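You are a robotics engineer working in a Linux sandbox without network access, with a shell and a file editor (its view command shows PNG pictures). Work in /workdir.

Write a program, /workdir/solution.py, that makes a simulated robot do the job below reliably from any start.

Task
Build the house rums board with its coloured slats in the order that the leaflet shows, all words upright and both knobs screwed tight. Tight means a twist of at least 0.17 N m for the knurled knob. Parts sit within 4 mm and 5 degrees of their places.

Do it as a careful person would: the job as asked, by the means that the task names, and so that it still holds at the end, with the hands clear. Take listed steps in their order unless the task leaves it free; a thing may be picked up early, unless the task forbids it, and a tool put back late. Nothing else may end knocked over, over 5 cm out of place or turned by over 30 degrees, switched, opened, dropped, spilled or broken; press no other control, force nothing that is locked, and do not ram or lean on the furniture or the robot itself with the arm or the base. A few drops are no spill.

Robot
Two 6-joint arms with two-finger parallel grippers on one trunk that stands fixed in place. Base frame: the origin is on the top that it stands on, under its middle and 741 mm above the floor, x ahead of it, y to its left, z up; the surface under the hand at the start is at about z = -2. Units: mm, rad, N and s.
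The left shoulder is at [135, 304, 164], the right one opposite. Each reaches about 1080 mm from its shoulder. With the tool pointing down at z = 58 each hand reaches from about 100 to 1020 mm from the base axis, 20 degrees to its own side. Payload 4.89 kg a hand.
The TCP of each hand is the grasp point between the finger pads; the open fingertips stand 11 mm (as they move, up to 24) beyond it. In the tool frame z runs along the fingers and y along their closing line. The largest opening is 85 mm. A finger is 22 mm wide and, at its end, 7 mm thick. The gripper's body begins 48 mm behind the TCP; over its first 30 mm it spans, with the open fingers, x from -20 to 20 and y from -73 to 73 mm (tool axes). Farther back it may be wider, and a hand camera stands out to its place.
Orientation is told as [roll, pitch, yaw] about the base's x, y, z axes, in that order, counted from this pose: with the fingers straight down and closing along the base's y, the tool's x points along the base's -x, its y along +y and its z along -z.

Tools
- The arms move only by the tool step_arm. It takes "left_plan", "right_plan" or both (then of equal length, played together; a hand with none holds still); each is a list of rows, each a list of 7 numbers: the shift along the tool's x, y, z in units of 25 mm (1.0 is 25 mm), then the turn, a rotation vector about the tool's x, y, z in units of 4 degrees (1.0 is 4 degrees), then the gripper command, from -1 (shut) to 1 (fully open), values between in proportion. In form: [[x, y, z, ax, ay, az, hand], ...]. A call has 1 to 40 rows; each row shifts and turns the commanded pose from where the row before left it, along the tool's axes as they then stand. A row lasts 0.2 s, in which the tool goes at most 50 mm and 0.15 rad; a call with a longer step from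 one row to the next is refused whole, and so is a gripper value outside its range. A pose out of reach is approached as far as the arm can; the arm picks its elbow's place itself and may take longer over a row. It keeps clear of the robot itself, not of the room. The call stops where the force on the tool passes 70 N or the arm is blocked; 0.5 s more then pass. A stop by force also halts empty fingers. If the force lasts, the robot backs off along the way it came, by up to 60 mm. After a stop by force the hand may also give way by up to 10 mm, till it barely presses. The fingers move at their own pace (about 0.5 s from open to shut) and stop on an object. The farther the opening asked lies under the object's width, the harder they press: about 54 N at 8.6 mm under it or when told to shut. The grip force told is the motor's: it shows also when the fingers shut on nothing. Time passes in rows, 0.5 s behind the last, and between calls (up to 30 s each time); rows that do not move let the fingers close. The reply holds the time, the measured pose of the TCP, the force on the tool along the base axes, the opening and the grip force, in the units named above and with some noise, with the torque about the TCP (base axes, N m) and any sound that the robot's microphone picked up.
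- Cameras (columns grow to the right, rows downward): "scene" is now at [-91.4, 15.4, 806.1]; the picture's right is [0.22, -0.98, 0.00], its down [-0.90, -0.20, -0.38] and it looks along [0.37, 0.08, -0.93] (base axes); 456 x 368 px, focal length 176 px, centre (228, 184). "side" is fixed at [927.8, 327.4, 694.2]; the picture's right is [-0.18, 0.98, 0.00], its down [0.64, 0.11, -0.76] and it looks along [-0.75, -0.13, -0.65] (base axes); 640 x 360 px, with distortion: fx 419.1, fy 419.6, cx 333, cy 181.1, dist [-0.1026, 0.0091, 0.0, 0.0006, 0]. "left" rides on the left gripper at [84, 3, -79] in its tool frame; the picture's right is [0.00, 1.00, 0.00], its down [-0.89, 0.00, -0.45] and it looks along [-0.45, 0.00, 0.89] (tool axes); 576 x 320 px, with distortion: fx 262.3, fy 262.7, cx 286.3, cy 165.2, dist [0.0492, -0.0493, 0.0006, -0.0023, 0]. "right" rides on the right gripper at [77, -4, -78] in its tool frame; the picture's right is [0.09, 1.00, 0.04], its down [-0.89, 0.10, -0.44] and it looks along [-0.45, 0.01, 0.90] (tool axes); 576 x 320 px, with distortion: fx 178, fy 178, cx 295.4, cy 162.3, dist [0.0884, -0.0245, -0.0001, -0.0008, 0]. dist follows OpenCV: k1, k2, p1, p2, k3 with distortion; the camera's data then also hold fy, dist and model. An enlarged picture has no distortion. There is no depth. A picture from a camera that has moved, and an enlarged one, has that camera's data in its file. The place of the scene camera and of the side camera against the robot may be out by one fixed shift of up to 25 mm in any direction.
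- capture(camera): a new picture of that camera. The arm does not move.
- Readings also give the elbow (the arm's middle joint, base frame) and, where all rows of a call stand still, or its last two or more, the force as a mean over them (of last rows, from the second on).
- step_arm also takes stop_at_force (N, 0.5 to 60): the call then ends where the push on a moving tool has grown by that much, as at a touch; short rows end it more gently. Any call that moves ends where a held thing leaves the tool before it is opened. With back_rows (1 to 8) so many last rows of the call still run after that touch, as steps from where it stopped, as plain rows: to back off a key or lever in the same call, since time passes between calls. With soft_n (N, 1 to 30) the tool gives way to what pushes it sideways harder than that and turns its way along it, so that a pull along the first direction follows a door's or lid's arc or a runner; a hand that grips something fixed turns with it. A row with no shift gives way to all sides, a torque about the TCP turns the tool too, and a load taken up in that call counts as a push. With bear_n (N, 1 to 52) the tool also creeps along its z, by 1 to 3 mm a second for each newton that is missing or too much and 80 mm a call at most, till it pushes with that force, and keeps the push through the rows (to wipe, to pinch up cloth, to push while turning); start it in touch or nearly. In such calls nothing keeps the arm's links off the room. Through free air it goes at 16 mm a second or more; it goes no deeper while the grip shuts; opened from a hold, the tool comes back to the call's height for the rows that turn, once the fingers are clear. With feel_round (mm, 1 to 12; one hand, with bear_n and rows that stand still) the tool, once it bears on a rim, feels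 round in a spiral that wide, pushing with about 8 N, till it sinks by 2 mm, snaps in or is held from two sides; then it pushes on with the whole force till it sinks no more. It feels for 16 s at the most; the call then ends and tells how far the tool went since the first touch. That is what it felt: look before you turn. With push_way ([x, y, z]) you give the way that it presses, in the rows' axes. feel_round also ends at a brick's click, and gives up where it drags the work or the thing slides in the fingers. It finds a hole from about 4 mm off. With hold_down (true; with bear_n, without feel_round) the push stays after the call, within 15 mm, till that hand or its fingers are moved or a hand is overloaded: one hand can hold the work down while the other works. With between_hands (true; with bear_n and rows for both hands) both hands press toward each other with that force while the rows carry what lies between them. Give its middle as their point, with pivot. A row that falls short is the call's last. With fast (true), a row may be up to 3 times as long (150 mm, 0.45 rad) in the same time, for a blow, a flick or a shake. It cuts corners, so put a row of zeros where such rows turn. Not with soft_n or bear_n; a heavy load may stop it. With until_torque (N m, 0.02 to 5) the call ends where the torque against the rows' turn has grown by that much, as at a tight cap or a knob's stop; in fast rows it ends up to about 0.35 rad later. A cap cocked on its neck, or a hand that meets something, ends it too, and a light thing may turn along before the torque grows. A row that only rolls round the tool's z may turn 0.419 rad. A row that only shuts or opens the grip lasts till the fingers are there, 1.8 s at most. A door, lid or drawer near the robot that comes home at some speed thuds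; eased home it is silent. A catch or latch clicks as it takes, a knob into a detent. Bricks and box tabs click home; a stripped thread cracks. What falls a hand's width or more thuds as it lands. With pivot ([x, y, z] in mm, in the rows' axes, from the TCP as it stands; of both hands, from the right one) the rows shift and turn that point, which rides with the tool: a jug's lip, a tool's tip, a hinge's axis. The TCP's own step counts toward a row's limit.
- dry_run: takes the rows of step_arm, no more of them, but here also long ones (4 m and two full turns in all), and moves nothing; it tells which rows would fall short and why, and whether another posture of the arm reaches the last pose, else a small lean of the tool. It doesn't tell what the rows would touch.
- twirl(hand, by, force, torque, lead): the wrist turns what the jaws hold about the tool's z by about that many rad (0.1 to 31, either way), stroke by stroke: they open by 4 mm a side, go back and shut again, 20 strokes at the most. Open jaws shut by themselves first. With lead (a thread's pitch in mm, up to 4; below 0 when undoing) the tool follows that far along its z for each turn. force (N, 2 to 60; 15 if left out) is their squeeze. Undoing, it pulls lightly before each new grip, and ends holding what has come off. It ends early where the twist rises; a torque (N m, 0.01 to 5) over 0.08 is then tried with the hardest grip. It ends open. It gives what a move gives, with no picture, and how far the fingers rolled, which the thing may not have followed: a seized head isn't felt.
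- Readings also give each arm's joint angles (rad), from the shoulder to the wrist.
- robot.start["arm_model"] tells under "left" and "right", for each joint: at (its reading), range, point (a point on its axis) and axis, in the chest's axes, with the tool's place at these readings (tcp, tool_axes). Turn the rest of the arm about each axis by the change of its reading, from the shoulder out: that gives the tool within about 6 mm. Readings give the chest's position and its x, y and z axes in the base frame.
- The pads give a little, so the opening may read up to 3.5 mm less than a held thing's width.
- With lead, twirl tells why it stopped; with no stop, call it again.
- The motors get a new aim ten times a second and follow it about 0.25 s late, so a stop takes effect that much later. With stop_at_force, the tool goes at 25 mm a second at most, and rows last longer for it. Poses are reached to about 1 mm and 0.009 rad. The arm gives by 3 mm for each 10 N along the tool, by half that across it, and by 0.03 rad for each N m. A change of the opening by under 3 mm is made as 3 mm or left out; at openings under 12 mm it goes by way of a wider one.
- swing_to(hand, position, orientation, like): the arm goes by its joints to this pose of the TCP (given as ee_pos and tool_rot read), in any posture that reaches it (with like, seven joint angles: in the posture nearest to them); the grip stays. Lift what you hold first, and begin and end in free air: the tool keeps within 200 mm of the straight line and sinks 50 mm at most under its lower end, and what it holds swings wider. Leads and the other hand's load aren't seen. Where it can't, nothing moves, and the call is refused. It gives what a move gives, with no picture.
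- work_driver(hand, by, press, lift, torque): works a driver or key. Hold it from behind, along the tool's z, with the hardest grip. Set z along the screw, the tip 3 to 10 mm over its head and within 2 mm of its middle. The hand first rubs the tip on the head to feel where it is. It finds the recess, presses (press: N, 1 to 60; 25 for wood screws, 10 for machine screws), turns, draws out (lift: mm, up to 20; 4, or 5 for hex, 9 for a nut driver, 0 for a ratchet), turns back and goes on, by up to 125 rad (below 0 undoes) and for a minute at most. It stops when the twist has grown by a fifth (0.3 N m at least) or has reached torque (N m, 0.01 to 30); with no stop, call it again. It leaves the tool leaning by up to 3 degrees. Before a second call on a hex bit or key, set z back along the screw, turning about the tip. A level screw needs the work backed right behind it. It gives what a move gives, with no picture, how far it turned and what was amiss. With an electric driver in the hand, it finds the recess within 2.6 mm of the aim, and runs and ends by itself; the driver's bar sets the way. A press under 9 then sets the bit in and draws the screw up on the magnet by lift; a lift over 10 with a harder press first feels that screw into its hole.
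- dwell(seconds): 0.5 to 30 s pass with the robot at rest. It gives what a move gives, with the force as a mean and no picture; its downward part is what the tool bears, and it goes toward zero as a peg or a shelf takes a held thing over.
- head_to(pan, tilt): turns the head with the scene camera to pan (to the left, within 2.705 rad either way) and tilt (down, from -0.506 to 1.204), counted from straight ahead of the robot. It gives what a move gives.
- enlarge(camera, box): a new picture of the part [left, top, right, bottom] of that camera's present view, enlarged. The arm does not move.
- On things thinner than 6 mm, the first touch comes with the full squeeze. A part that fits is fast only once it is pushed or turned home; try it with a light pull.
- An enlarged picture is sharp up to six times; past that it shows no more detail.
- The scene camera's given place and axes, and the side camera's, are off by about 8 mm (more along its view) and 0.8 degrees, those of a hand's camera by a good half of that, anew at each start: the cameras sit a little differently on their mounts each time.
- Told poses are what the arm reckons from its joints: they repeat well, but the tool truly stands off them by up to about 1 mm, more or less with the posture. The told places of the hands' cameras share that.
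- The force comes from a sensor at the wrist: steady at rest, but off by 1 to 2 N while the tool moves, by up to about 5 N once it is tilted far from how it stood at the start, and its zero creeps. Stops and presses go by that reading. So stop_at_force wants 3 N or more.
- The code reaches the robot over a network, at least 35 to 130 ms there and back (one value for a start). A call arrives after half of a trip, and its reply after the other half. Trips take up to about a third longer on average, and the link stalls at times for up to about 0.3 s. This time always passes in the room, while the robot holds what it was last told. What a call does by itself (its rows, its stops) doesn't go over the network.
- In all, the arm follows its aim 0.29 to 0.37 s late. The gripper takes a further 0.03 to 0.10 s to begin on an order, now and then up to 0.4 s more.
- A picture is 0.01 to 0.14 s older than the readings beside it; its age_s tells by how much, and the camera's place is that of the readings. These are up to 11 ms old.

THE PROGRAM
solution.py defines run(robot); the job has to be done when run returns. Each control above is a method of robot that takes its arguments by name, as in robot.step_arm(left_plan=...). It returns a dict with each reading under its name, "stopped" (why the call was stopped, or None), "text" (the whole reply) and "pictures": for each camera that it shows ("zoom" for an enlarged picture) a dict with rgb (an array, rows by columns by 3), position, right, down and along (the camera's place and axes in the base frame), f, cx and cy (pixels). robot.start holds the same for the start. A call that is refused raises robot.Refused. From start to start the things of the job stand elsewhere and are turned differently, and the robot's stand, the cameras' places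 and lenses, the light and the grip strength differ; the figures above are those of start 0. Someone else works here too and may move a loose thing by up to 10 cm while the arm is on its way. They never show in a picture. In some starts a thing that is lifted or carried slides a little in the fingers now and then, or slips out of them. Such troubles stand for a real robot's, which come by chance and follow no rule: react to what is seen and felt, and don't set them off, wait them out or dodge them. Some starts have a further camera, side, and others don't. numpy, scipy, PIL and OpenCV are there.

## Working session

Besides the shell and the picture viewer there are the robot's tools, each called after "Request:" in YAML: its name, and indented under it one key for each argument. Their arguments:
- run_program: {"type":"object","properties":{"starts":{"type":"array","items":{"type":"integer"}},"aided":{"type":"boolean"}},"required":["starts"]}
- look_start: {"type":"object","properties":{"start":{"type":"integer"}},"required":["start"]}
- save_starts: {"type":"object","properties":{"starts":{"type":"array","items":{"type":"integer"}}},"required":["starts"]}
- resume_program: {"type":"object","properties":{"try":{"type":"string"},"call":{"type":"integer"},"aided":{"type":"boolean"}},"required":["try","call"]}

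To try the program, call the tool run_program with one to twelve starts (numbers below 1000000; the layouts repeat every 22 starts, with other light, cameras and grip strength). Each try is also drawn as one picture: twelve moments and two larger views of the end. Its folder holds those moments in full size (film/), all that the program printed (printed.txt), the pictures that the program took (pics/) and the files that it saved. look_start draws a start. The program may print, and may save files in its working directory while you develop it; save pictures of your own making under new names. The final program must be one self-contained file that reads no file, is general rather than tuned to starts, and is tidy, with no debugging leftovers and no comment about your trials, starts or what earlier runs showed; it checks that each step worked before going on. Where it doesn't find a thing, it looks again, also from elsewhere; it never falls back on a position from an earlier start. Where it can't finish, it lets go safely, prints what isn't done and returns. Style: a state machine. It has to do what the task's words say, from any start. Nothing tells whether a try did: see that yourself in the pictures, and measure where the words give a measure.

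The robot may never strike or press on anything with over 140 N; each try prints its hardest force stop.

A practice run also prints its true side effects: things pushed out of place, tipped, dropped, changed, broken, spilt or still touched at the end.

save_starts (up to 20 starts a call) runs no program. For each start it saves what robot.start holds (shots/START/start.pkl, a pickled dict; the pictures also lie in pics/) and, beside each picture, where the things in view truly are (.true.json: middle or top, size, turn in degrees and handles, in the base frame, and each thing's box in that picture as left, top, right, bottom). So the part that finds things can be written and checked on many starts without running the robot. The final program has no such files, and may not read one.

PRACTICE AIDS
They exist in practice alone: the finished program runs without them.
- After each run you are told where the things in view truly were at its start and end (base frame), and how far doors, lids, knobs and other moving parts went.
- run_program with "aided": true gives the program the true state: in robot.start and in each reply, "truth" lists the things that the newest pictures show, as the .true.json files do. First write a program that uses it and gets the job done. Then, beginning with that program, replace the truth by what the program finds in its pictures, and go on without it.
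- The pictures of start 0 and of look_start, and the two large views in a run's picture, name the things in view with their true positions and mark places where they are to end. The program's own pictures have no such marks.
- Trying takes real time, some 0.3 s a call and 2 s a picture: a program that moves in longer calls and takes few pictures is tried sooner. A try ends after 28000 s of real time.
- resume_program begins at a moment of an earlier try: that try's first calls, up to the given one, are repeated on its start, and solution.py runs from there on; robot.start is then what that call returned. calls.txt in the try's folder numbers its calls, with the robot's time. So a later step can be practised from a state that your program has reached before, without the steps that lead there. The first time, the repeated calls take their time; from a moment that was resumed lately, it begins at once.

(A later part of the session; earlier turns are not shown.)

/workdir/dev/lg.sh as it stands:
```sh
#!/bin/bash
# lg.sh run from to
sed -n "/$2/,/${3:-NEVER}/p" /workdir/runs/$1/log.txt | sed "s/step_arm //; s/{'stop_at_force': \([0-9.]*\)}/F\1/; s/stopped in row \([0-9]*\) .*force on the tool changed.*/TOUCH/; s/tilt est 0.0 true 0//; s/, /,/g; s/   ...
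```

Request:
run_program:
  starts: [0,9,1,7,8,10,12,13,15,19,20,21]
  aided: true

```text
start 0: the program ran to its end; ended at 899 s after 385 calls; force stops 0; side effects: none; picture: runs/022_start0/film.png
truly, at the start (base frame, mm): board foot middle [329.0, 148.0, 18.0], turned 171.0 degrees; grooved post middle [304.0, -142.0, 112.0], turned 79.0 degrees; grooved post middle [371.0, -155.0, 112.0], turned -101.0 degrees; banana slat middle [323.0, 397.0, 19.0], turned -82.0 degrees; coffee slat middle [447.0, 414.0, 19.0], turned 98.0 degrees; coconut slat middle [488.0, 420.0, 19.0], turned 98.0 degrees; mint slat middle [364.0, 402.0, 19.0], turned -82.0 degrees; hibiscus slat middle [405.0, 408.0, 19.0], turned 98.0 degrees; title rail middle [33.0, 135.0, 12.0], turned 149.0 degrees; knurled knob middle [462.0, -12.0, 7.0], turned -138.0 degrees; knurled knob middle [215.0, 26.0, 7.0], turned -76.0 degrees; leaflet middle [658.0, 135.0, 133.0], turned -91.0 degrees; post block middle [338.0, -148.0, 15.0], turned -101.0 degrees; slat block middle [405.0, 408.0, 5.0], turned -82.0 degrees
truly, at the end (base frame, mm): board foot middle [329.0, 148.0, 18.0], turned 171.0 degrees; grooved post middle [408.0, 135.0, 112.0], turned 170.0 degrees; grooved post middle [250.0, 162.0, 112.0], turned -10.0 degrees; banana slat middle [330.0, 148.0, 52.0], turned 171.0 degrees; coffee slat middle [328.0, 148.0, 80.0], turned -9.0 degrees; coconut slat middle [329.0, 148.0, 108.0], turned -9.0 degrees; mint slat middle [327.0, 148.0, 136.0], turned 171.0 degrees; hibiscus slat middle [330.0, 148.0, 164.0], turned -9.0 degrees; title rail middle [330.0, 149.0, 195.0], turned 171.0 degrees; knurled knob middle [412.0, 135.0, 218.0], turned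 -75.0 degrees; knurled knob middle [246.0, 163.0, 218.0], turned -45.0 degrees
The board is built.
calls 385 t 898 real 1329 cpu 62

start 9: the program ran to its end; ended at 865 s after 379 calls; force stops 0; side effects: none; picture: runs/022_start9/film.png
truly, at the start (base frame, mm): board foot middle [358.0, 0.0, 13.0], turned 77.0 degrees; grooved post middle [339.0, -280.0, 107.0], turned 132.0 degrees; grooved post middle [389.0, -235.0, 107.0], turned -48.0 degrees; banana slat middle [217.0, 220.0, 14.0], turned 81.0 degrees; coffee slat middle [135.0, 233.0, 14.0], turned -99.0 degrees; coconut slat middle [94.0, 239.0, 14.0], turned -99.0 degrees; mint slat middle [53.0, 246.0, 14.0], turned 81.0 degrees; hibiscus slat middle [176.0, 226.0, 14.0], turned -99.0 degrees; title rail middle [167.0, 7.0, 7.0], turned -46.0 degrees; knurled knob middle [121.0, -243.0, 2.0], turned -10.0 degrees; knurled knob middle [356.0, -160.0, 2.0], turned -149.0 degrees; leaflet middle [621.0, 0.0, 118.0], turned -84.0 degrees; post block middle [364.0, -258.0, 10.0], turned -48.0 degrees
truly, at the end (base frame, mm): board foot middle [356.0, 1.0, 13.0], turned 75.0 degrees; grooved post middle [336.0, -77.0, 107.0], turned 76.0 degrees; grooved post middle [376.0, 79.0, 107.0], turned -105.0 degrees; banana slat middle [356.0, 2.0, 47.0], turned 75.0 degrees; coffee slat middle [357.0, 2.0, 75.0], turned -104.0 degrees; coconut slat middle [356.0, 2.0, 103.0], turned -104.0 degrees; mint slat middle [356.0, 1.0, 131.0], turned 75.0 degrees; hibiscus slat middle [356.0, 2.0, 159.0], turned -104.0 degrees; title rail middle [357.0, 2.0, 189.0], turned -105.0 degrees; knurled knob middle [335.0, -81.0, 213.0], turned 4.0 degrees; knurled knob middle [377.0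, 83.0, 213.0], turned 169.0 degrees
Not done: slat 5.
calls 379 t 865 real 1250 cpu 61

start 1: the program ran to its end; ended at 381 s after 372 calls; force stops 0; side effects: none; picture: runs/022_start1/film.png
truly, at the start (base frame, mm): board foot middle [309.0, 111.0, 12.0], turned 75.0 degrees; grooved post middle [245.0, -95.0, 108.0], turned 72.0 degrees; grooved post middle [311.0, -116.0, 108.0], turned 75.0 degrees; mint slat middle [222.0, 405.0, 13.0], turned 88.0 degrees; hibiscus slat middle [306.0, 402.0, 13.0], turned -92.0 degrees; coffee slat middle [264.0, 404.0, 13.0], turned 88.0 degrees; banana slat middle [179.0, 406.0, 13.0], turned 88.0 degrees; coconut slat middle [348.0, 401.0, 13.0], turned -92.0 degrees; title rail middle [110.0, 65.0, 6.0], turned 81.0 degrees; knurled knob middle [81.0, -204.0, 1.0], turned -178.0 degrees; knurled knob middle [285.0, -273.0, 1.0], turned 55.0 degrees; leaflet middle [553.0, 75.0, 115.0], turned -98.0 degrees; post block middle [278.0, -105.0, 9.0], turned -108.0 degrees
truly, at the end (base frame, mm): board foot middle [309.0, 111.0, 12.0], turned 75.0 degrees; grooved post middle [330.0, 190.0, 108.0], turned -105.0 degrees; grooved post middle [288.0, 32.0, 108.0], turned 75.0 degrees; mint slat middle [309.0, 110.0, 46.0], turned 75.0 degrees; hibiscus slat middle [309.0, 110.0, 75.0], turned 75.0 degrees; coffee slat middle [310.0, 111.0, 104.0], turned -105.0 degrees; banana slat middle [180.0, 407.0, 13.0], turned 88.0 degrees; coconut slat middle [349.0, 400.0, 13.0], turned -92.0 degrees; title rail middle [110.0, 65.0, 6.0], turned 81.0 degrees; knurled knob middle [81.0, -204.0, 1.0], turned -178.0 degrees; knurled knob middle [285.0, -273.0, 1.0], turned 55.0 degrees
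236 choose slat 4 Setback: no arm reaches the slat
253 choose slat 4 Setback: no arm reaches the slat
270 choose slat 4 Setback: no arm reaches the slat
287 choose slat 4 Setback: no arm reaches the slat
304 choose slat 4 Setback: no arm reaches the slat
321 choose slat 4 Setback: no arm reaches the slat
338 choose slat 4 Setback: no arm reaches the slat
355 choose slat 4 Setback: no arm reaches the slat
372 choose slat 4 Setback: no arm reaches the slat
Not done: slat 4, slat 5, rail, knob 1, knob 2.
calls 372 t 362 real 542 cpu 52

start 7: the program ran to its end; ended at 843 s after 393 calls; force stops 0; side effects: none; picture: runs/022_start7/film.png
truly, at the start (base frame, mm): board foot middle [380.0, -54.0, 18.0], turned -117.0 degrees; grooved post middle [199.0, -316.0, 115.0], turned 83.0 degrees; grooved post middle [269.0, -325.0, 115.0], turned -97.0 degrees; coffee slat middle [411.0, 175.0, 19.0], turned -126.0 degrees; mint slat middle [307.0, 251.0, 19.0], turned -126.0 degrees; hibiscus slat middle [272.0, 276.0, 19.0], turned -126.0 degrees; coconut slat middle [342.0, 226.0, 19.0], turned 54.0 degrees; banana slat middle [376.0, 200.0, 19.0], turned -126.0 degrees; title rail middle [211.0, -87.0, 12.0], turned -87.0 degrees; knurled knob middle [341.0, -294.0, 7.0], turned 48.0 degrees; knurled knob middle [145.0, -124.0, 7.0], turned -99.0 degrees; slat block middle [342.0, 226.0, 5.0], turned -126.0 degrees; leaflet middle [660.0, -19.0, 121.0], turned -96.0 degrees
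truly, at the end (base frame, mm): board foot middle [380.0, -54.0, 18.0], turned -117.0 degrees; grooved post middle [418.0, 20.0, 115.0], turned -118.0 degrees; grooved post middle [342.0, -127.0, 115.0], turned 62.0 degrees; coffee slat middle [380.0, -54.0, 53.0], turned 63.0 degrees; mint slat middle [380.0, -53.0, 82.0], turned 63.0 degrees; hibiscus slat middle [380.0, -54.0, 111.0], turned -117.0 degrees; coconut slat middle [380.0, -53.0, 141.0], turned -117.0 degrees; banana slat middle [380.0, -53.0, 170.0], turned 63.0 degrees; title rail middle [380.0, -53.0, 201.0], turned -118.0 degrees; knurled knob middle [420.0, 24.0, 225.0], turned -125.0 degrees; knurled knob middle [340.0, -131.0, 225.0], turned 58.0 degrees
300 grasp knob 1 Setback: the knob has moved
Not done: slat 5.
calls 393 t 843 real 1220 cpu 63

start 8: the program ran to its end; ended at 484 s after 303 calls; force stops 0; side effects: none; picture: runs/022_start8/film.png
truly, at the start (base frame, mm): board foot middle [421.0, 142.0, 19.0], turned -120.0 degrees; grooved post middle [213.0, -94.0, 116.0], turned 75.0 degrees; grooved post middle [281.0, -112.0, 116.0], turned -105.0 degrees; coffee slat middle [386.0, 393.0, 20.0], turned 62.0 degrees; coconut slat middle [424.0, 373.0, 20.0], turned -118.0 degrees; mint slat middle [272.0, 454.0, 20.0], turned 62.0 degrees; hibiscus slat middle [310.0, 434.0, 20.0], turned 62.0 degrees; banana slat middle [348.0, 413.0, 20.0], turned -118.0 degrees; title rail middle [200.0, 134.0, 13.0], turned -77.0 degrees; knurled knob middle [369.0, -37.0, 8.0], turned 1.0 degrees; knurled knob middle [382.0, -215.0, 8.0], turned 58.0 degrees; slat block middle [348.0, 413.0, 6.0], turned -118.0 degrees; leaflet middle [673.0, 148.0, 133.0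], turned -98.0 degrees; post block middle [247.0, -103.0, 16.0], turned -105.0 degrees
truly, at the end (base frame, mm): board foot middle [421.0, 142.0, 19.0], turned -120.0 degrees; grooved post middle [463.0, 215.0, 116.0], turned -120.0 degrees; grooved post middle [380.0, 70.0, 116.0], turned 60.0 degrees; coffee slat middle [420.0, 140.0, 54.0], turned 60.0 degrees; coconut slat middle [422.0, 143.0, 83.0], turned -119.0 degrees; mint slat middle [300.0, 220.0, 13.0], turned -90.0 degrees; hibiscus slat middle [309.0, 434.0, 20.0], turned 62.0 degrees; banana slat middle [347.0, 413.0, 20.0], turned -118.0 degrees; title rail middle [200.0, 134.0, 13.0], turned -77.0 degrees; knurled knob middle [369.0, -37.0, 8.0], turned 1.0 degrees; knurled knob middle [382.0, -215.0, 8.0], turned 58.0 degrees
194 set_down slat 3 Setback: the slat does not stand on the table
207 set_down slat 3 Setback: the slat does not stand on the table
220 set_down slat 3 Setback: the slat does not stand on the table
233 set_down slat 3 Setback: the slat does not stand on the table
246 set_down slat 3 Setback: the slat does not stand on the table
259 set_down slat 3 Setback: the slat does not stand on the table
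272 set_down slat 3 Setback: the slat does not stand on the table
285 set_down slat 3 Setback: the slat does not stand on the table
298 set_down slat 3 Setback: the slat does not stand on the table
Not done: slat 3, slat 4, slat 5, rail, knob 1, knob 2.
calls 303 t 484 real 664 cpu 47

start 10: the program ran to its end; ended at 889 s after 393 calls; force stops 0; side effects: none; picture: runs/022_start10/film.png
truly, at the start (base frame, mm): board foot middle [387.0, -94.0, 13.0], turned -137.0 degrees; grooved post middle [414.0, -416.0, 114.0], turned -58.0 degrees; grooved post middle [477.0, -380.0, 114.0], turned -60.0 degrees; mint slat middle [386.0, 185.0, 14.0], turned -97.0 degrees; hibiscus slat middle [211.0, 207.0, 14.0], turned -97.0 degrees; coconut slat middle [343.0, 190.0, 14.0], turned -97.0 degrees; banana slat middle [299.0, 196.0, 14.0], turned -97.0 degrees; coffee slat middle [255.0, 201.0, 14.0], turned 83.0 degrees; title rail middle [92.0, -159.0, 7.0], turned -124.0 degrees; knurled knob middle [234.0, -94.0, 2.0], turned 168.0 degrees; knurled knob middle [341.0, -255.0, 2.0], turned 13.0 degrees; leaflet middle [665.0, -65.0, 129.0], turned -89.0 degrees; post block middle [445.0, -398.0, 10.0], turned -60.0 degrees; slat block middle [299.0, 196.0, 0.0], turned -97.0 degrees
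truly, at the end (base frame, mm): board foot middle [387.0, -93.0, 13.0], turned -138.0 degrees; grooved post middle [323.0, -151.0, 114.0], turned 42.0 degrees; grooved post middle [451.0, -35.0, 114.0], turned -138.0 degrees; mint slat middle [386.0, -94.0, 50.0], turned 42.0 degrees; hibiscus slat middle [387.0, -94.0, 80.0], turned -138.0 degrees; coconut slat middle [387.0, -93.0, 110.0], turned 42.0 degrees; banana slat middle [387.0, -94.0, 140.0], turned -138.0 degrees; coffee slat middle [387.0, -94.0, 170.0], turned 42.0 degrees; title rail middle [386.0, -93.0, 202.0], turned -138.0 degrees; knurled knob middle [320.0, -154.0, 227.0], turned 24.0 degrees; knurled knob middle [454.0, -33.0, 227.0], turned -95.0 degrees
341 grasp knob 2 Setback: the knob is not where it was
Not done: slat 4.
calls 393 t 889 real 1266 cpu 62

start 12: the program ran to its end; ended at 1308 s after 1133 calls; force stops 0; side effects: none; picture: runs/022_start12/film.png
truly, at the start (base frame, mm): board foot middle [288.0, -2.0, 15.0], turned 88.0 degrees; grooved post middle [384.0, -135.0, 110.0], turned -92.0 degrees; grooved post middle [452.0, -134.0, 110.0], turned -89.0 degrees; hibiscus slat middle [267.0, 242.0, 16.0], turned 85.0 degrees; mint slat middle [184.0, 249.0, 16.0], turned 85.0 degrees; banana slat middle [350.0, 235.0, 16.0], turned 85.0 degrees; coconut slat middle [309.0, 239.0, 16.0], turned -95.0 degrees; coffee slat middle [226.0, 245.0, 16.0], turned -95.0 degrees; title rail middle [139.0, 30.0, 10.0], turned 80.0 degrees; knurled knob middle [463.0, 46.0, 4.0], turned -67.0 degrees; knurled knob middle [357.0, -244.0, 4.0], turned -140.0 degrees; leaflet middle [638.0, -25.0, 128.0], turned -96.0 degrees; post block middle [418.0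, -134.0, 13.0], turned -89.0 degrees; slat block middle [267.0, 242.0, 3.0], turned -95.0 degrees
truly, at the end (base frame, mm): board foot middle [294.0, 4.0, 15.0], turned 91.0 degrees; grooved post middle [293.0, 85.0, 110.0], turned -89.0 degrees; grooved post middle [295.0, -77.0, 110.0], turned 91.0 degrees; hibiscus slat middle [294.0, 5.0, 49.0], turned 91.0 degrees; mint slat middle [458.0, -240.0, 27.0], turned 90.0 degrees; banana slat middle [350.0, 235.0, 16.0], turned 85.0 degrees; coconut slat middle [308.0, 239.0, 16.0], turned -95.0 degrees; coffee slat middle [225.0, 246.0, 16.0], turned -95.0 degrees; title rail middle [139.0, 30.0, 10.0], turned 80.0 degrees; knurled knob middle [463.0, 46.0, 4.0], turned -67.0 degrees; knurled knob middle [357.0, -244.0, 4.0], turned -140.0 degrees
267 insert slat 2 Setback: the slat does not go in
376 insert slat 2 Setback: the slat does not go in
482 insert slat 2 Setback: the slat does not go in
589 insert slat 2 Setback: the slat does not go in
697 insert slat 2 Setback: the slat does not go in
801 insert slat 2 Setback: the slat does not go in
910 insert slat 2 Setback: the slat does not go in
1012 insert slat 2 Setback: the slat does not go in
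1128 insert slat 2 Setback: the slat does not go in
Not done: slat 2, slat 3, slat 4, slat 5, rail, knob 1, knob 2.
calls 1133 t 1308 real 1843 cpu 86

start 13: the program ran to its end; ended at 431 s after 346 calls; force stops 6, the hardest at 104 N; side effects: none; picture: runs/022_start13/film.png
truly, at the start (base frame, mm): board foot middle [250.0, 52.0, 19.0], turned -88.0 degrees; grooved post middle [334.0, -143.0, 120.0], turned 56.0 degrees; grooved post middle [395.0, -184.0, 120.0], turned -124.0 degrees; hibiscus slat middle [224.0, 416.0, 20.0], turned 71.0 degrees; mint slat middle [182.0, 430.0, 20.0], turned 71.0 degrees; banana slat middle [267.0, 402.0, 20.0], turned 71.0 degrees; coconut slat middle [309.0, 388.0, 20.0], turned 71.0 degrees; coffee slat middle [351.0, 373.0, 20.0], turned 71.0 degrees; title rail middle [393.0, 69.0, 13.0], turned 61.0 degrees; knurled knob middle [125.0, -194.0, 8.0], turned -138.0 degrees; knurled knob middle [156.0, 56.0, 8.0], turned 99.0 degrees; leaflet middle [645.0, 57.0, 127.0], turned -86.0 degrees; post block middle [364.0, -164.0, 16.0], turned -124.0 degrees
truly, at the end (base frame, mm): board foot middle [250.0, 52.0, 19.0], turned -88.0 degrees; grooved post middle [253.0, -34.0, 120.0], turned 92.0 degrees; grooved post middle [248.0, 139.0, 120.0], turned -88.0 degrees; hibiscus slat middle [251.0, 53.0, 56.0], turned -89.0 degrees; mint slat middle [183.0, 430.0, 20.0], turned 71.0 degrees; banana slat middle [267.0, 402.0, 20.0], turned 71.0 degrees; coconut slat middle [309.0, 387.0, 20.0], turned 71.0 degrees; coffee slat middle [351.0, 373.0, 20.0], turned 71.0 degrees; title rail middle [393.0, 69.0, 13.0], turned 61.0 degrees; knurled knob middle [125.0, -194.0, 8.0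], turned -138.0 degrees; knurled knob middle [156.0, 56.0, 8.0], turned 99.0 degrees
135 set_down slat 1 Setback: the left arm: stopped in row 35 (left hand): the force on the tool passed its limit at 84 N (the readings are from after the stop); the commanded pose is now the measured one
145 set_down slat 1 Setback: the left arm: stopped in row 32 (left hand): the force on the tool passed its limit at 84 N (the readings are from after the stop); the commanded pose is now the measured one
155 set_down slat 1 Setback: the left arm: stopped in row 32 (left hand): the force on the tool passed its limit at 88 N (the readings are from after the stop); the commanded pose is now the measured one
165 set_down slat 1 Setback: the left arm: stopped in row 32 (left hand): the force on the tool passed its limit at 82 N (the readings are from after the stop); the commanded pose is now the measured one
175 set_down slat 1 Setback: the left arm: stopped in row 32 (left hand): the force on the tool passed its limit at 84 N (the readings are from after the stop); the commanded pose is now the measured one
185 set_down slat 1 Setback: the left arm: stopped in row 32 (left hand): the force on the tool passed its limit at 104 N (the readings are from after the stop); the commanded pose is now the measured one
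198 set_down slat 1 Setback: the slat does not stand on the table
201 survey slat 1 Setback: the left arm: out of reach
248 approach slat 2 Setback: the left arm: stopped in row 37 (left hand): the arm was blocked (arm near the robot's body); the commanded pose is now the measured one
262 choose slat 2 Setback: no arm reaches the slat
274 choose slat 2 Setback: no arm reaches the slat
286 choose slat 2 Setback: no arm reaches the slat
298 choose slat 2 Setback: no arm reaches the slat
310 choose slat 2 Setback: no arm reaches the slat
322 choose slat 2 Setback: no arm reaches the slat
334 choose slat 2 Setback: no arm reaches the slat
346 choose slat 2 Setback: no arm reaches the slat
Not done: slat 2, slat 3, slat 4, slat 5, rail, knob 1, knob 2.
calls 346 t 416 real 616 cpu 46

start 15: the program ran to its end; ended at 836 s after 408 calls; force stops 0; side effects: none; picture: runs/022_start15/film.png
truly, at the start (base frame, mm): board foot middle [376.0, 24.0, 14.0], turned -98.0 degrees; grooved post middle [361.0, -252.0, 109.0], turned 98.0 degrees; grooved post middle [429.0, -242.0, 109.0], turned -82.0 degrees; hibiscus slat middle [500.0, 295.0, 15.0], turned 96.0 degrees; coffee slat middle [334.0, 279.0, 15.0], turned 96.0 degrees; coconut slat middle [458.0, 291.0, 15.0], turned 96.0 degrees; banana slat middle [375.0, 283.0, 15.0], turned 96.0 degrees; mint slat middle [417.0, 287.0, 15.0], turned 96.0 degrees; title rail middle [201.0, -72.0, 8.0], turned 78.0 degrees; knurled knob middle [440.0, -60.0, 3.0], turned -173.0 degrees; knurled knob middle [376.0, -152.0, 3.0], turned -162.0 degrees; leaflet middle [663.0, -129.0, 120.0], turned -92.0 degrees; post block middle [395.0, -247.0, 11.0], turned -82.0 degrees; slat block middle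 [417.0, 287.0, 2.0], turned -84.0 degrees
truly, at the end (base frame, mm): board foot middle [377.0, 23.0, 14.0], turned -99.0 degrees; grooved post middle [364.0, -57.0, 109.0], turned 80.0 degrees; grooved post middle [389.0, 103.0, 109.0], turned -99.0 degrees; hibiscus slat middle [377.0, 24.0, 48.0], turned 81.0 degrees; coffee slat middle [377.0, 24.0, 77.0], turned 81.0 degrees; coconut slat middle [377.0, 23.0, 105.0], turned 81.0 degrees; banana slat middle [377.0, 24.0, 133.0], turned 81.0 degrees; mint slat middle [377.0, 23.0, 162.0], turned 81.0 degrees; title rail middle [376.0, 24.0, 192.0], turned 81.0 degrees; knurled knob middle [364.0, -60.0, 216.0], turned -112.0 degrees; knurled knob middle [390.0, 107.0, 216.0], turned 24.0 degrees
270 grasp rail Setback: the rail has moved
Not done: slat 5.
calls 408 t 836 real 1205 cpu 66

start 19: the program ran to its end; ended at 518 s after 357 calls; force stops 0; side effects: none; picture: runs/022_start19/film.png
truly, at the start (base frame, mm): board foot middle [350.0, -138.0, 13.0], turned 121.0 degrees; grooved post middle [315.0, -372.0, 115.0], turned 110.0 degrees; grooved post middle [384.0, -346.0, 115.0], turned -70.0 degrees; hibiscus slat middle [145.0, 144.0, 14.0], turned 93.0 degrees; mint slat middle [280.0, 151.0, 14.0], turned 93.0 degrees; banana slat middle [325.0, 153.0, 14.0], turned 93.0 degrees; coconut slat middle [190.0, 146.0, 14.0], turned -87.0 degrees; coffee slat middle [235.0, 149.0, 14.0], turned -87.0 degrees; title rail middle [185.0, -141.0, 7.0], turned -84.0 degrees; knurled knob middle [117.0, -238.0, 1.0], turned 21.0 degrees; knurled knob middle [199.0, -417.0, 1.0], turned -12.0 degrees; post block middle [349.0, -359.0, 10.0], turned -70.0 degrees;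 leaflet middle [622.0, -156.0, 118.0], turned -91.0 degrees; slat block middle [235.0, 149.0, 0.0], turned -87.0 degrees
truly, at the end (base frame, mm): board foot middle [350.0, -138.0, 13.0], turned 121.0 degrees; grooved post middle [305.0, -63.0, 115.0], turned -59.0 degrees; grooved post middle [395.0, -213.0, 115.0], turned 121.0 degrees; hibiscus slat middle [349.0, -137.0, 50.0], turned -59.0 degrees; mint slat middle [349.0, -137.0, 80.0], turned -59.0 degrees; banana slat middle [349.0, -136.0, 111.0], turned 121.0 degrees; coconut slat middle [206.0, 110.0, 11.0], turned -67.0 degrees; coffee slat middle [349.0, -136.0, 141.0], turned 121.0 degrees; title rail middle [185.0, -141.0, 7.0], turned -84.0 degrees; knurled knob middle [117.0, -238.0, 1.0], turned 21.0 degrees; knurled knob middle [199.0, -417.0, 1.0], turned -12.0 degrees
220 carry slat 4 Setback: the right arm: stopped in row 11 (right hand): the held thing left the tool; the commanded pose is now the measured one
DROP slat from [246.  98. 302.] [([216.0, 121.0, 28.0], -55.0, 76)]
265 check slat 5 Setback: the slat is not where it should be
279 approach slat 5 Setback: the slat is not where it was
290 approach slat 5 Setback: the slat is not where it was
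301 approach slat 5 Setback: the slat is not where it was
312 approach slat 5 Setback: the slat is not where it was
323 approach slat 5 Setback: the slat is not where it was
334 approach slat 5 Setback: the slat is not where it was
345 approach slat 5 Setback: the slat is not where it was
356 approach slat 5 Setback: the slat is not where it was
Not done: slat 5, rail, knob 1, knob 2.
calls 357 t 518 real 667 cpu 60

start 20: the program ran to its end; ended at 808 s after 385 calls; force stops 0; side effects: none; picture: runs/022_start20/film.png
truly, at the start (base frame, mm): board foot middle [212.0, -18.0, 15.0], turned -90.0 degrees; grooved post middle [185.0, -223.0, 111.0], turned 97.0 degrees; grooved post middle [254.0, -215.0, 111.0], turned -83.0 degrees; mint slat middle [312.0, 314.0, 16.0], turned -48.0 degrees; coffee slat middle [281.0, 286.0, 16.0], turned -48.0 degrees; coconut slat middle [375.0, 372.0, 16.0], turned 132.0 degrees; banana slat middle [343.0, 343.0, 16.0], turned -48.0 degrees; hibiscus slat middle [250.0, 257.0, 16.0], turned -48.0 degrees; title rail middle [4.0, 173.0, 9.0], turned 71.0 degrees; knurled knob middle [367.0, -242.0, 4.0], turned -124.0 degrees; knurled knob middle [91.0, 9.0, 4.0], turned 127.0 degrees; leaflet middle [551.0, 26.0, 129.0], turned -100.0 degrees
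truly, at the end (base frame, mm): board foot middle [211.0, -18.0, 15.0], turned -90.0 degrees; grooved post middle [212.0, 64.0, 111.0], turned -91.0 degrees; grooved post middle [211.0, -100.0, 111.0], turned 89.0 degrees; mint slat middle [211.0, -19.0, 50.0], turned -91.0 degrees; coffee slat middle [211.0, -20.0, 78.0], turned -90.0 degrees; coconut slat middle [211.0, -19.0, 107.0], turned 90.0 degrees; banana slat middle [211.0, -18.0, 136.0], turned -90.0 degrees; hibiscus slat middle [211.0, -18.0, 165.0], turned -90.0 degrees; title rail middle [211.0, -19.0, 196.0], turned -90.0 degrees; knurled knob middle [212.0, 68.0, 219.0], turned -64.0 degrees; knurled knob middle [211.0, -104.0, 219.0], turned 100.0 degrees
The board is built.
calls 385 t 808 real 1170 cpu 62

start 21: the program ran to its end; ended at 862 s after 377 calls; force stops 0; side effects: none; picture: runs/022_start21/film.png
truly, at the start (base frame, mm): board foot middle [288.0, 62.0, 13.0], turned 81.0 degrees; grooved post middle [251.0, -156.0, 109.0], turned 110.0 degrees; grooved post middle [316.0, -131.0, 109.0], turned -70.0 degrees; hibiscus slat middle [492.0, 355.0, 14.0], turned -94.0 degrees; mint slat middle [535.0, 353.0, 14.0], turned -94.0 degrees; banana slat middle [408.0, 361.0, 14.0], turned -94.0 degrees; coconut slat middle [365.0, 363.0, 14.0], turned -94.0 degrees; coffee slat middle [450.0, 358.0, 14.0], turned 86.0 degrees; title rail middle [464.0, 118.0, 8.0], turned -82.0 degrees; knurled knob middle [152.0, 19.0, 2.0], turned -96.0 degrees; knurled knob middle [386.0, -28.0, 2.0], turned 46.0 degrees; leaflet middle [671.0, 60.0, 116.0], turned -91.0 degrees; slat block middle [450.0, 358.0, 1.0], turned -94.0 degrees; post block middle [284.0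, -144.0, 10.0], turned -70.0 degrees
truly, at the end (base frame, mm): board foot middle [288.0, 62.0, 13.0], turned 81.0 degrees; grooved post middle [275.0, -19.0, 109.0], turned 80.0 degrees; grooved post middle [302.0, 143.0, 109.0], turned -100.0 degrees; hibiscus slat middle [288.0, 62.0, 48.0], turned 81.0 degrees; mint slat middle [288.0, 62.0, 77.0], turned 81.0 degrees; banana slat middle [288.0, 62.0, 106.0], turned 81.0 degrees; coconut slat middle [288.0, 63.0, 134.0], turned 81.0 degrees; coffee slat middle [288.0, 62.0, 163.0], turned -99.0 degrees; title rail middle [289.0, 62.0, 194.0], turned -99.0 degrees; knurled knob middle [274.0, -23.0, 218.0], turned 111.0 degrees; knurled knob middle [302.0, 147.0, 218.0], turned -44.0 degrees
Not done: slat 5.
calls 377 t 862 real 1237 cpu 62
```

```bash
cd /workdir && W=170 bash dev/lg.sh 022_start12 "== approach slat 2" "== recover" | head -50
```

```text
== approach slat 2 call 157 t 230
 #158 r [187.5,268.4,112.7] [0.0,0.002,1.482] [0.2,0.3,0.7] [-0.03,0.03,0.01] 25.7
 search slat block 0.86 moved [-0.5 -0.1 0.] [0. 0. 0.] ERR [-0.8 -0.8 0.8] yaw 0.2 slat
 refine slat 0.88 moved [0.1 0.5 -0.] [0. 0. 0.] ERR [-0.7 -0.4 0.8] yaw 0.2 mint
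== grasp slat 2 call 160 t 236
 #161 r F5 [185.4,268.7,37.8] [-0.001,0.002,1.482] [0.0,0.5,1.0] [-0.06,-0.02,0.0] 25.4
 search slat block 0.84 moved [0.9 0.2 0.] [0. 0. -0.2] ERR [0.1 -0.6 0.8] yaw -0.0 slat
 refine slat 0.90 moved [-0.2 0.1 -0.] [0. 0. 0.2] ERR [0.3 -0.1 0.8] yaw 0.2 mint
 #164 r [185.5,268.7,37.8] [-0.002,0.002,1.485] [0.6,0.5,0.8] [-0.06,-0.08,0.09] 6.6
 #165 r [185.3,268.3,73.7] [-0.002,0.002,1.482] [0.0,-0.3,-0.3] [0.06,-0.02,-0.02] 6.2
== carry slat 2 call 165 t 245
 #167 r [344.7,15.9,281.6] [0.0,0.003,1.524] [-0.5,0.2,0.3] [-0.01,-0.09,0.0] 6.2
 search foot 0.72 moved [0.1 -0.1 0.] [0. 0. 0.1] ERR [0.6 -0.5 1.2] yaw -0.5 boar
 refine foot 0.67 moved [-0. -0. 0.] [0. 0. -0.1] ERR [0.6 -0.5 1.2] yaw -0.5 boar
 refine slat 0.85 moved [-0.5 0.1 0.4] [-0. -0.2 -0.] ERR [-0. -0.6 4.] yaw 0.3 tilt est 0.2 true 3 mint
 refine slat 0.90 moved [0.5 -0.1 1.9] [-0.3 -2.9 -0.2] ERR [0.3 -0.8 0.5] yaw 0.2 tilt est 2.9 true 3 mint
 refine slat 0.89 moved [-0.4 0. 4.6] [-0.1 -0.1 -0.1] ERR [0.1 -0.7 -1.8] yaw 0.2 tilt est 0.1 true 3 mint
 refine slat 0.84 moved [0.1 0.2 1.1] [0.1 -0.7 -0.1] ERR [0.3 -0.6 -10.3] yaw 0.2 tilt est 0.6 true 3 mint
 #170 r [289.9,19.1,283.8] [0.007,0.051,1.534] [-0.1,0.3,0.5] [-0.01,-0.01,-0.01] 6.2
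== align slat 2 call 170 t 252
 #171 r F5 [289.7,20.8,222.7] [0.009,0.051,1.534] [-0.1,0.0,1.1] [0.02,-0.03,0.0] 6.2
 refine foot 0.73 moved [-0.6 0.2 0.] [0. 0. 0.] ERR [-0.1 -0.4 1.2] yaw -0.5 boar
 refine slat 0.93 moved [0.4 -0.2 -3.3] [-0.2 -2.9 0.] ERR [-0.3 -0.9 0.3] yaw -0.3 tilt est 3.1 true 3 mint
 refine slat 0.93 moved [0.4 -0.3 1.5] [-0.2 -2.8 -0.] ERR [-0.3 -0.9 0.1] yaw -0.3 tilt est 2.9 true 3 mint
 refine slat 0.92 moved [0.3 -0.4 6.2] [-0.3 -2.5 -0.1] ERR [-0.3 -1. -0.3] yaw -0.4 tilt est 2.6 true 3 mint
 refine slat 0.77 moved [0.8 -0.1 0.3] [0. -2.2 -0.1] ERR [-0.2 -0.8 -11.2] yaw -0.4 tilt est 2.4 true 3 mint
 #175 r F5 [288.6,21.4,225.1] [0.005,0.105,1.527] [-1.1,-0.5,0.1] [0.09,-0.17,-0.01] 6.2
== insert slat 2 call 175 t 257
 #176 r F5 [289.3,19.8,220.9] [0.007,0.106,1.527] [-1.2,0.3,0.4] [-0.01,-0.19,0.01] 6.2
 #177 r F4 [289.8,20.3,211.3] [0.007,0.106,1.527] [-1.5,-0.2,-0.2] [0.04,-0.23,0.01] 6.2
 #178 r F8 [288.9,20.5,138.8] [0.004,0.096,1.527] [-0.3,0.2,0.6] [-0.01,-0.07,0.0] 6.2 TOUCH
 #179 r [289.8,19.8,223.5] [0.011,0.105,1.527] [-1.3,-0.4,0.2] [0.07,-0.2,-0.02] 6.2
== align slat 2 call 179 t 267
 #180 r F5 [289.7,20.8,224.5] [0.011,0.105,1.527] [-1.3,-0.4,0.2] [0.08,-0.2,0.0] 6.2
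 refine foot 0.75 moved [0. 0.3 0.] [0. 0. 0.] ERR [-0. -0.1 1.2] yaw -0.5 boar
 refine slat 0.92 moved [0.9 0.3 -1.2] [0.1 -3.6 0.] ERR [-0.6 -0.3 2.1] yaw -0.7 tilt est 3.6 true 3 mint
 #184 r F5 [289.8,22.3,225.1] [0.007,0.169,1.527] [-1.2,-0.1,0.3] [0.03,-0.2,0.0] 6.2
== insert slat 2 call 184 t 270
 #185 r F5 [289.9,21.8,221.4] [0.009,0.169,1.527] [-1.6,0.3,0.7] [0.02,-0.25,0.02] 6.2
 #186 r F4 [289.2,21.7,210.8] [0.009,0.169,1.527] [-1.4,0.3,0.2] [-0.03,-0.2,0.02] 6.2
 #187 r F8 [289.4,22.8,142.2] [0.005,0.162,1.527] [-1.1,0.1,1.5] [0.07,-0.16,0.01] 6.2 TOUCH
 #188 r [288.7,21.5,223.4] [0.005,0.164,1.527] [-1.6,-0.4,0.3] [0.07,-0.23,0.0] 6.2
== align slat 2 call 188 t 280
 #189 r F5 [289.9,21.6,224.2] [0.005,0.164,1.527] [-1.3,-0.1,0.1] [0.03,-0.2,0.0] 6.2
 refine foot 0.72 moved [0.5 -0.5 0.] [0. 0. 0.] ERR [0.5 -0.6 1.2] yaw -0.5 boar
 refine slat 0.92 moved [0.5 -0.2 -0.2] [-0.2 -0.3 0.1] ERR [0.1 -0.8 1.9] yaw -0.5 tilt est 0.5 true 1 mint
== insert slat 2 call 192 t 281
 #193 r F5 [290.0,19.5,222.1] [0.005,0.164,1.527] [-1.4,-0.2,-0.2] [0.04,-0.2,0.01] 6.2
 #194 r F4 [289.0,19.5,211.3] [0.005,0.164,1.527] [-1.2,0.0,0.4] [0.03,-0.19,0.01] 6.2
 #195 r F8 [288.3,20.1,142.1] [0.002,0.152,1.527] [-0.5,0.3,2.2] [0.1,-0.13,-0.02] 6.2 TOUCH
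```

```bash
cd /workdir && W=170 bash dev/lg.sh 022_start19 "== grasp slat 4" "== approach slat 5" | head -50;  W=170 bash dev/lg.sh 022_start8 "== approach slat 3" "== recover" | head -24; for s in 9 10; do bash dev/lg.sh 022_start$s "== inspect" | head -14; done
```

```text
== grasp slat 4 call 213 t 327
 #214 r F5 [189.1,167.7,36.0] [0.004,-0.005,1.622] [0.0,0.5,0.7] [-0.07,-0.01,0.01] 26.4
 search slat block 0.95 moved [0.2 0.3 -0.] [0. 0. 0.] ERR [0.2 -0.8 0.4] yaw 0.2 slat
 refine slat 0.89 moved [-0.1 -0. 0.] [0. 0. -0.1] ERR [-0.4 -0.5 0.4] yaw 0.1 coco
 #217 r [189.0,167.7,36.3] [0.004,0.002,1.623] [-0.1,0.2,1.2] [-0.01,0.01,0.02] 7.2
 #218 r [189.2,167.6,72.2] [0.004,0.002,1.621] [0.0,0.4,-0.2] [-0.04,-0.01,-0.01] 7.2
== carry slat 4 call 218 t 336
 #220 r [256.0,117.2,324.2] [0.0,0.0,1.096] [0.0,0.7,0.4] [-0.1,-0.01,0.0] 0.0 heard: thud stopped in row 11 (right hand): the held thing left the tool; the commanded pos
!! Setback('the right arm: stopped in row 11 (right hand): the held thing left the tool; the commanded pose is now the measured one')
== recover slat 4 call 220 t 338
 #221 r [256.0,117.2,324.1] [-0.002,-0.002,1.096] [0.1,0.3,0.6] [-0.05,0.01,0.0] 0.0
DROP slat from [246. 98. 302.] [([216.0,121.0,28.0],-55.0,76)]
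 #223 r [256.0,117.2,324.1] [-0.002,-0.002,1.096] [0.2,0.4,0.4] [-0.07,0.02,0.0] 18.8
 #224 r [255.8,117.0,364.0] [-0.002,-0.002,1.096] [0.2,0.0,0.1] [0.0,0.02,-0.03] 18.8
== survey slat 4 call 224 t 343
 #225 r [-128.4,-283.3,659.9] [-0.007,0.0,1.897] [0.4,0.7,0.6] [-0.09,0.06,-0.02] 18.8
 refine foot 0.71 moved [0.2 -0. 0.] [0. 0. -0.1] ERR [-0.5 -0.4 0.8] yaw 0.2 boar
 refine slat block 0.70 moved [-0.4 -3.2 0.] [0. 0. 0.2] 
 refine post block 0.85 moved [1.2 0.8 0.] [0. 0. 0.2] 
 refine rail 0.86 moved [-0.2 -0.3 0.] [0. 0. 0.1] ERR [0.9 -1. 0.6] yaw 0.5 titl
 refine knob 0.85 moved [-0.3 0.8 0.] [0. 0. 0.1] ERR [-1.6 -1.5 1.] yaw -20.4 knur
 refine knob 0.79 moved [-0.2 0.7 0.] [0. 0. 0.] ERR [-0.2 -1.5 1.] yaw 12.4 knur
 search slat 0.49 moved [166.9 197.9 -159.7] [-0.2 -0.1 60.6] ERR [1.4 -3.7 31.1] yaw 2.4 bana
== choose slat 4 call 230 t 347
== look_around slat 4 call 230 t 347
 #232 r [100.0,-29.6,323.9] [-0.002,0.007,0.78] [0.2,0.5,0.4] [-0.05,0.03,0.01] 84.8
 search slat 0.51 moved [162.8 199.3 -159.8] [-0.2 -0.2 58.2] ERR [0.5 0.5 31.1] yaw -0.0 bana
== choose slat 4 call 233 t 354
== check slat 4 call 233 t 354
 #235 r [242.3,-201.7,321.2] [0.002,-0.45,0.548] [-0.4,1.5,2.9] [-0.29,0.11,-0.11] 84.8
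 search foot 0.78 moved [-0.6 0.5 -0.] [0. 0. 0.1] ERR [-1.1 0.1 0.8] yaw 0.2 boar
 refine foot 0.73 moved [-0. -0. 0.] [0. 0. -0.] ERR [-1.1 0. 0.8] yaw 0.2 boar
 refine slat 0.47 moved [-0.1 -1.5 -0.6] [0.2 -0. 0.3] ERR [-0.1 -0.5 30.5] yaw 0.3 tilt est 0.2 true 0 bana
== choose slat 5 call 237 t 357
== approach slat 5 call 239 t 357
== approach slat 3 call 182 t 278
 #183 l [302.2,510.6,117.7] [0.0,0.351,1.086] [0.2,-0.3,0.0] [0.09,0.0,0.02] 26.5
 search slat block 0.86 moved [0.4 -1.6 0.] [0. 0. 0.3] ERR [0.3 -1.5 -0.2] yaw 0.4 slat
 refine slat 0.92 moved [0.3 0.6 -0.] [0. 0. -0.1] ERR [-0.6 -1.3 -0.9] yaw 0.4 mint
== grasp slat 3 call 185 t 286
 #186 l F5 [302.1,511.1,42.7] [-0.002,0.349,1.084] [0.6,0.0,-0.3] [0.01,0.06,0.02] 26.5
 search slat block 0.77 moved [1.9 0. 0.] [0. 0. -0.] ERR [2.2 -1.4 -0.2] yaw 0.4 slat
 refine slat 0.95 moved [-0.6 0.2 -0.] [0. 0. 0.] ERR [0.7 -1.1 -0.9] yaw 0.4 mint
 #189 l [302.1,511.1,42.7] [-0.002,0.347,1.084] [0.3,0.1,0.1] [0.02,0.02,0.01] 6.8
 #190 l [302.1,510.9,78.6] [-0.002,0.347,1.084] [-0.1,-0.2,-1.0] [0.04,0.0,0.02] 6.8
== carry slat 3 call 190 t 295
== set_down slat 3 call 190 t 295
 #191 l [299.5,154.8,81.9] [0.0,0.354,-1.568] [-0.3,-2.0,3.1] [0.24,0.06,0.05] 6.8 the left upper arm leant on something,up to 5 N
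 refine slat 0.62 moved [0.3 0.1 -1.9] [0. -0.5 -0.1] ERR [-5.1 0.5 17.8] yaw 0.1 tilt est 0.1 true 21 mint
 refine slat 0.70 moved [3.1 -0. -2.7] [-0. -1.7 0.] ERR [-2.4 0.3 12.1] yaw 0.2 tilt est 1.3 true 21 mint
 refine slat 0.71 moved [-1.4 0. -0.6] [0. 0.6 -0.] ERR [-6.7 0.4 9.] yaw 0.2 tilt est 1.0 true 21 mint
 refine slat 0.76 moved [1.6 -0.1 -2.6] [0. -1.1 0.1] ERR [-4. 0.2 2.2] yaw 0.3 tilt est 0.7 true 21 mint
 #194 l F4 [299.7,156.0,48.0] [0.0,0.37,-1.576] [0.1,-0.8,2.3] [0.15,0.12,0.08] 6.8
!! Setback('the slat does not stand on the table')
== recover slat 3 call 194 t 306
== inspect call 374 t 856
 #376 r [236.6,31.8,313.7] [-0.002,-0.45,-0.255] [0.1,0.9,0.3] [-0.1,0.0,-0.11] 84.8
 search foot 0.80 moved [-0.2 -0.2 0.] [0. 0. 0.] ERR [-0.2 -0.9 0.5] yaw 0.4 boar
 refine foot 0.75 moved [0. -0. 0.] [0. 0. -0.] ERR [-0.2 -0.9 0.5] yaw 0.4 boar
 refine post 0.70 moved [-0.8 -0.1 0.] [0. 0.3 -0.1] ERR [-0.1 -0.8 -0.2] yaw -0.9 tilt est 0.1 true 0 groo
 refine post 0.71 moved [-0.2 0.1 0.] [-0. 0.1 0.2] ERR [0.1 1. 0.1] yaw 0.9 tilt est 0.2 true 0 groo
 refine slat 0.95 moved [0. 0. -0.1] [-0. -0.1 -0.2] ERR [-1.1 -0.8 0.] yaw 0.4 tilt est 0.1 true 0 bana
 refine slat 0.95 moved [0. 0.2 -0.6] [-0. -0. -0.] ERR [-1.4 -1. -1.9] yaw -0.5 tilt est 0.1 true 0 coff
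 refine slat 0.86 moved [-0. 1.5 1.7] [0.2 0. 0.] ERR [-1.1 1.2 2.6] yaw -0.6 tilt est 0.2 true 0 coco
 refine slat 0.94 moved [0. -0.1 0.3] [0. -0. -0.] ERR [-0.2 -0.8 0.2] yaw 0.5 tilt est 0.1 true 0 mint
 refine slat 0.00 moved [-0. 0. -0.] [-0. -0. -0.] ERR [-0.5 -1.4 0.1] yaw -0.5 tilt est 0.1 true 0 hibi
 refine rail 0.77 moved [-1.3 -0.1 -0.5] [0.1 0.1 -0.] ERR [0.2 0.9 0.1] yaw 0.4 tilt est 0.2 true 0 titl
 refine knob 0.65 moved [0.5 -0.4 -0.9] [0. -0. -0.] ERR [1.3 -0.5 -1.] yaw -4.8 tilt est 0.1 true 0 knur
 refine knob 0.59 moved [0.5 1. -0.4] [-0. 0. 0.] ERR [1.4 2.7 -2.2] yaw -49.6 tilt est 0.2 true 0 knur
== inspect call 388 t 880
 #390 r [304.2,-2.1,320.2] [0.0,-0.448,-0.838] [-0.3,0.4,-0.5] [-0.04,-0.06,-0.01] 85.2
 search foot 0.82 moved [-0.2 0.3 0.] [0. 0. -0.1] ERR [-0.4 -0.4 0.8] yaw 0.1 boar
 refine foot 0.77 moved [-0. -0. 0.] [0. 0. 0.1] ERR [-0.5 -0.5 0.8] yaw 0.2 boar
 refine post 0.72 moved [-0.3 0.3 -0.6] [0.1 0.1 -0.1] ERR [0. -0.2 -0.] yaw -0.0 tilt est 0.1 true 0 groo
 refine post 0.64 moved [-0.5 -0.1 -0.] [-0. 0.1 0.1] ERR [0.4 0.1 0.1] yaw 0.4 tilt est 0.2 true 0 groo
 refine slat 0.86 moved [0. 0.4 0.3] [0. -0.1 0.] ERR [-1. 0.5 0.5] yaw 0.1 tilt est 0.4 true 0 mint
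 refine slat 0.85 moved [-0. -0.8 -0.5] [-0. 0.1 0.] ERR [0.2 -0.7 -1.] yaw 0.2 tilt est 0.1 true 0 hibi
 refine slat 0.84 moved [0. 0.2 1.2] [-0.4 -0.1 0.4] ERR [0.5 0.4 1.4] yaw 0.5 tilt est 0.4 true 0 coco
 refine slat 0.00 moved [-0.1 -2.3 -0.7] [-0.2 0.2 0.2] ERR [0.2 -2.1 -0.7] yaw 0.4 tilt est 0.3 true 0 bana
 refine slat 0.95 moved [0. -0.9 -0.6] [-0. -0.1 0.] ERR [0.8 -0.9 -0.] yaw 0.4 tilt est 0.1 true 0 coff
 refine rail 0.83 moved [-0.7 0.1 -0.] [-0. 0.3 -0.4] ERR [0.7 -1.2 0.8] yaw 0.6 tilt est 0.1 true 0 titl
 refine knob 0.72 moved [0.1 -0. 0.8] [-0.1 0. 0.] ERR [0.6 0. 1.2] yaw -24.7 tilt est 0.1 true 0 knur
 refine knob 0.72 moved [0.4 -0.7 -0.4] [0. -0. 0.] ERR [1.8 -0.6 -0.4] yaw -54.8 tilt est 0.1 true 0 knur
```

```bash
cd /workdir && W=330 bash dev/lg.sh 022_start1 "== choose slat 3" "== approach" | head -12;  W=330 bash dev/lg.sh 022_start1 "== choose slat 4" "== recover" | head -14; W=260 bash dev/lg.sh 022_start13 "== choose slat 1" "== recover" | head -30
```

```text
== choose slat 3 call 190 t 305
 #191 dry_run l left hand would fall short: row 7 (row 7: the arm would meet the robot's body; short by 192.0 mm and 0.0 rad; no clear posture reaches the last pose from here; it does wi
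 #192 dry_run l left hand would fall short: row 7 (row 7: the arm would meet the robot's body; short by 35.0 mm and 0.0 rad; no clear posture reaches the last pose from here; it does wit
 #193 l [-129.6,283.6,659.1] [0.002,0.002,-1.899] [-0.3,-0.9,0.1] [0.12,-0.06,0.01] 85.2
== approach slat 3 call 195 t 311
== choose slat 4 call 221 t 355
 #222 dry_run r right hand would fall short: row 7 (row 7: the arm would meet the robot's body; short by 51.0 mm and 0.0 rad; no clear posture reaches the last pose from here)
 #223 dry_run r right hand would fall short: row 6 (row 6: the arm would meet the robot's body; short by 51.0 mm and 0.0 rad; no clear posture reaches the last pose from here)
 #224 dry_run r right hand would fall short: row 7 (row 7: the arm would meet the other arm; short by 95.0 mm and 0.0 rad; no clear posture reaches the last pose from here)
 #225 r [-128.0,-284.6,658.8] [0.002,0.0,1.902] [-0.1,0.0,0.3] [0.0,-0.01,0.0] 85.2
 #226 dry_run l left hand would fall short: row 12 (row 12: the arm would meet the robot's body; short by 139.0 mm and 0.0 rad; no clear posture reaches the last pose from here)
 #227 dry_run l left hand would fall short: row 10 (row 10: the arm would meet the robot's body; short by 139.0 mm and 0.0 rad; no clear posture reaches the last pose from here)
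 #228 dry_run r right hand would fall short: row 14 (row 14: the arm would meet the other arm; short by 95.0 mm and 0.0 rad; no clear posture reaches the last pose from here)
 #229 dry_run l left hand would fall short: row 13 (row 13: the arm would meet the robot's body; short by 185.0 mm and 0.0 rad; no clear posture reaches the last pose from here)
 #230 dry_run l left hand would fall short: row 10 (row 10: the arm would meet the robot's body; short by 54.0 mm and 0.0 rad; no clear posture reaches the last pose from here; it does w
 #231 dry_run l left hand would fall short: row 13 (row 13: the arm would meet the robot's body; short by 191.0 mm and 0.0 rad; no clear posture reaches the last pose from here)
 #232 dry_run l left hand would fall short: row 11 (row 11: the arm would meet the robot's body; short by 188.0 mm and 0.0 rad; no clear posture reaches the last pose from here)
 #233 dry_run l left hand would fall short: row 13 (row 13: the arm would meet the robot's body; short by 54.0 mm and 0.0 rad; no clear posture reaches the last pose from here; it does w
 #234 dry_run l left hand would fall short: row 16 (row 16: the arm would meet the robot's body; short by 214.0 mm and 0.0 rad; no clear posture reaches the last pose from here; it does 
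== choose slat 1 call 122 t 190
 #123 dry_run l left hand would fall short: row 13 (row 13: the arm would meet the robot's body; short by 43.0 mm and 0.0 rad; no clear posture reaches the last pose from here; it does w
 #124 dry_run l left hand would fall short: row 13 (row 13: the arm would meet the robot's body; short by 161.0 mm and 0.0 rad; no clear posture reaches the last pose from here; it does 
== approach slat 1 call 126 t 190
 #127 l [247.5,479.3,117.9] [0.0,0.703,1.241] [1.2,1.2,3.7] [0.15,0.04,-0.04] 26.5
 search slat block 0.83 moved [0.4 -0.3 0.] [0. 0. 0.1] ERR [1.3 -0.7 1.] yaw 0.2 slat
 refine slat 0.80 moved [-0.2 0.2 -0.] [0. 0. -0.1] ERR [1.8 -1.3 0.8] yaw 0.1 hibi
== grasp slat 1 call 129 t 200
 #130 l F5 [248.1,479.6,43.9] [0.0,0.7,1.241] [1.1,1.1,3.7] [0.19,0.02,-0.05] 26.5
 search slat block 0.87 moved [-0.2 0.2 0.] [0. 0. 0.] ERR [1.1 -0.6 1.] yaw 0.2 slat
 refine slat 0.79 moved [0. 0.3 -0.] [0. 0. 0.1] ERR [1.6 -0.9 0.8] yaw 0.2 hibi
 #133 l [247.9,479.6,43.9] [0.002,0.698,1.241] [0.1,1.5,3.7] [0.16,0.02,-0.03] 7.2
 #134 l [247.9,479.4,80.0] [0.0,0.695,1.241] [0.8,1.1,2.9] [0.13,0.02,-0.05] 7.2
== carry slat 1 call 134 t 209
== set_down slat 1 call 134 t 209
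 #135 l [463.6,231.2,152.6] [-0.004,0.737,-1.57] [0.6,-2.4,3.1] [0.43,0.05,0.07] 7.2 the left upper arm leant on something,up to 12 N stops so far: 1,the hardest at 84 N stopped in row 35 (left hand): the force on the tool passed its limit at 84 N (the reading
!! Setback('the left arm: stopped in row 35 (left hand): the force on the tool passed its limit at 84 N (the readings are from after the stop); the commanded pose is now the measured one')
== recover slat 1 call 135 t 217
== choose slat 1 call 143 t 227
== carry slat 1 call 144 t 227
== set_down slat 1 call 144 t 227
 #145 l [463.0,232.4,152.2] [-0.009,0.731,-1.576] [-0.4,-2.7,4.4] [0.39,0.12,0.05] 7.2 stops so far: 2,the hardest at 84 N stopped in row 32 (left hand): the force on the tool passed its limit at 84 N (the readings are from after the stop); the commanded pose 
!! Setback('the left arm: stopped in row 32 (left hand): the force on the tool passed its limit at 84 N (the readings are from after the stop); the commanded pose is now the measured one')
== recover slat 1 call 145 t 235
== choose slat 1 call 153 t 244
== carry slat 1 call 154 t 244
== set_down slat 1 call 154 t 244
 #155 l [462.6,232.3,151.2] [-0.004,0.733,-1.571] [-0.2,-2.6,3.6] [0.31,0.08,0.04] 7.2 stops so far: 3,the hardest at 88 N stopped in row 32 (left hand): the force on the tool passed its limit at 88 N (the readings are from after the stop); the commanded pose 
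!! Setback('the left arm: stopped in row 32 (left hand): the force on the tool passed its limit at 88 N (the readings are from after the stop); the commanded pose is now the measured one')
== recover slat 1 call 155 t 253
```

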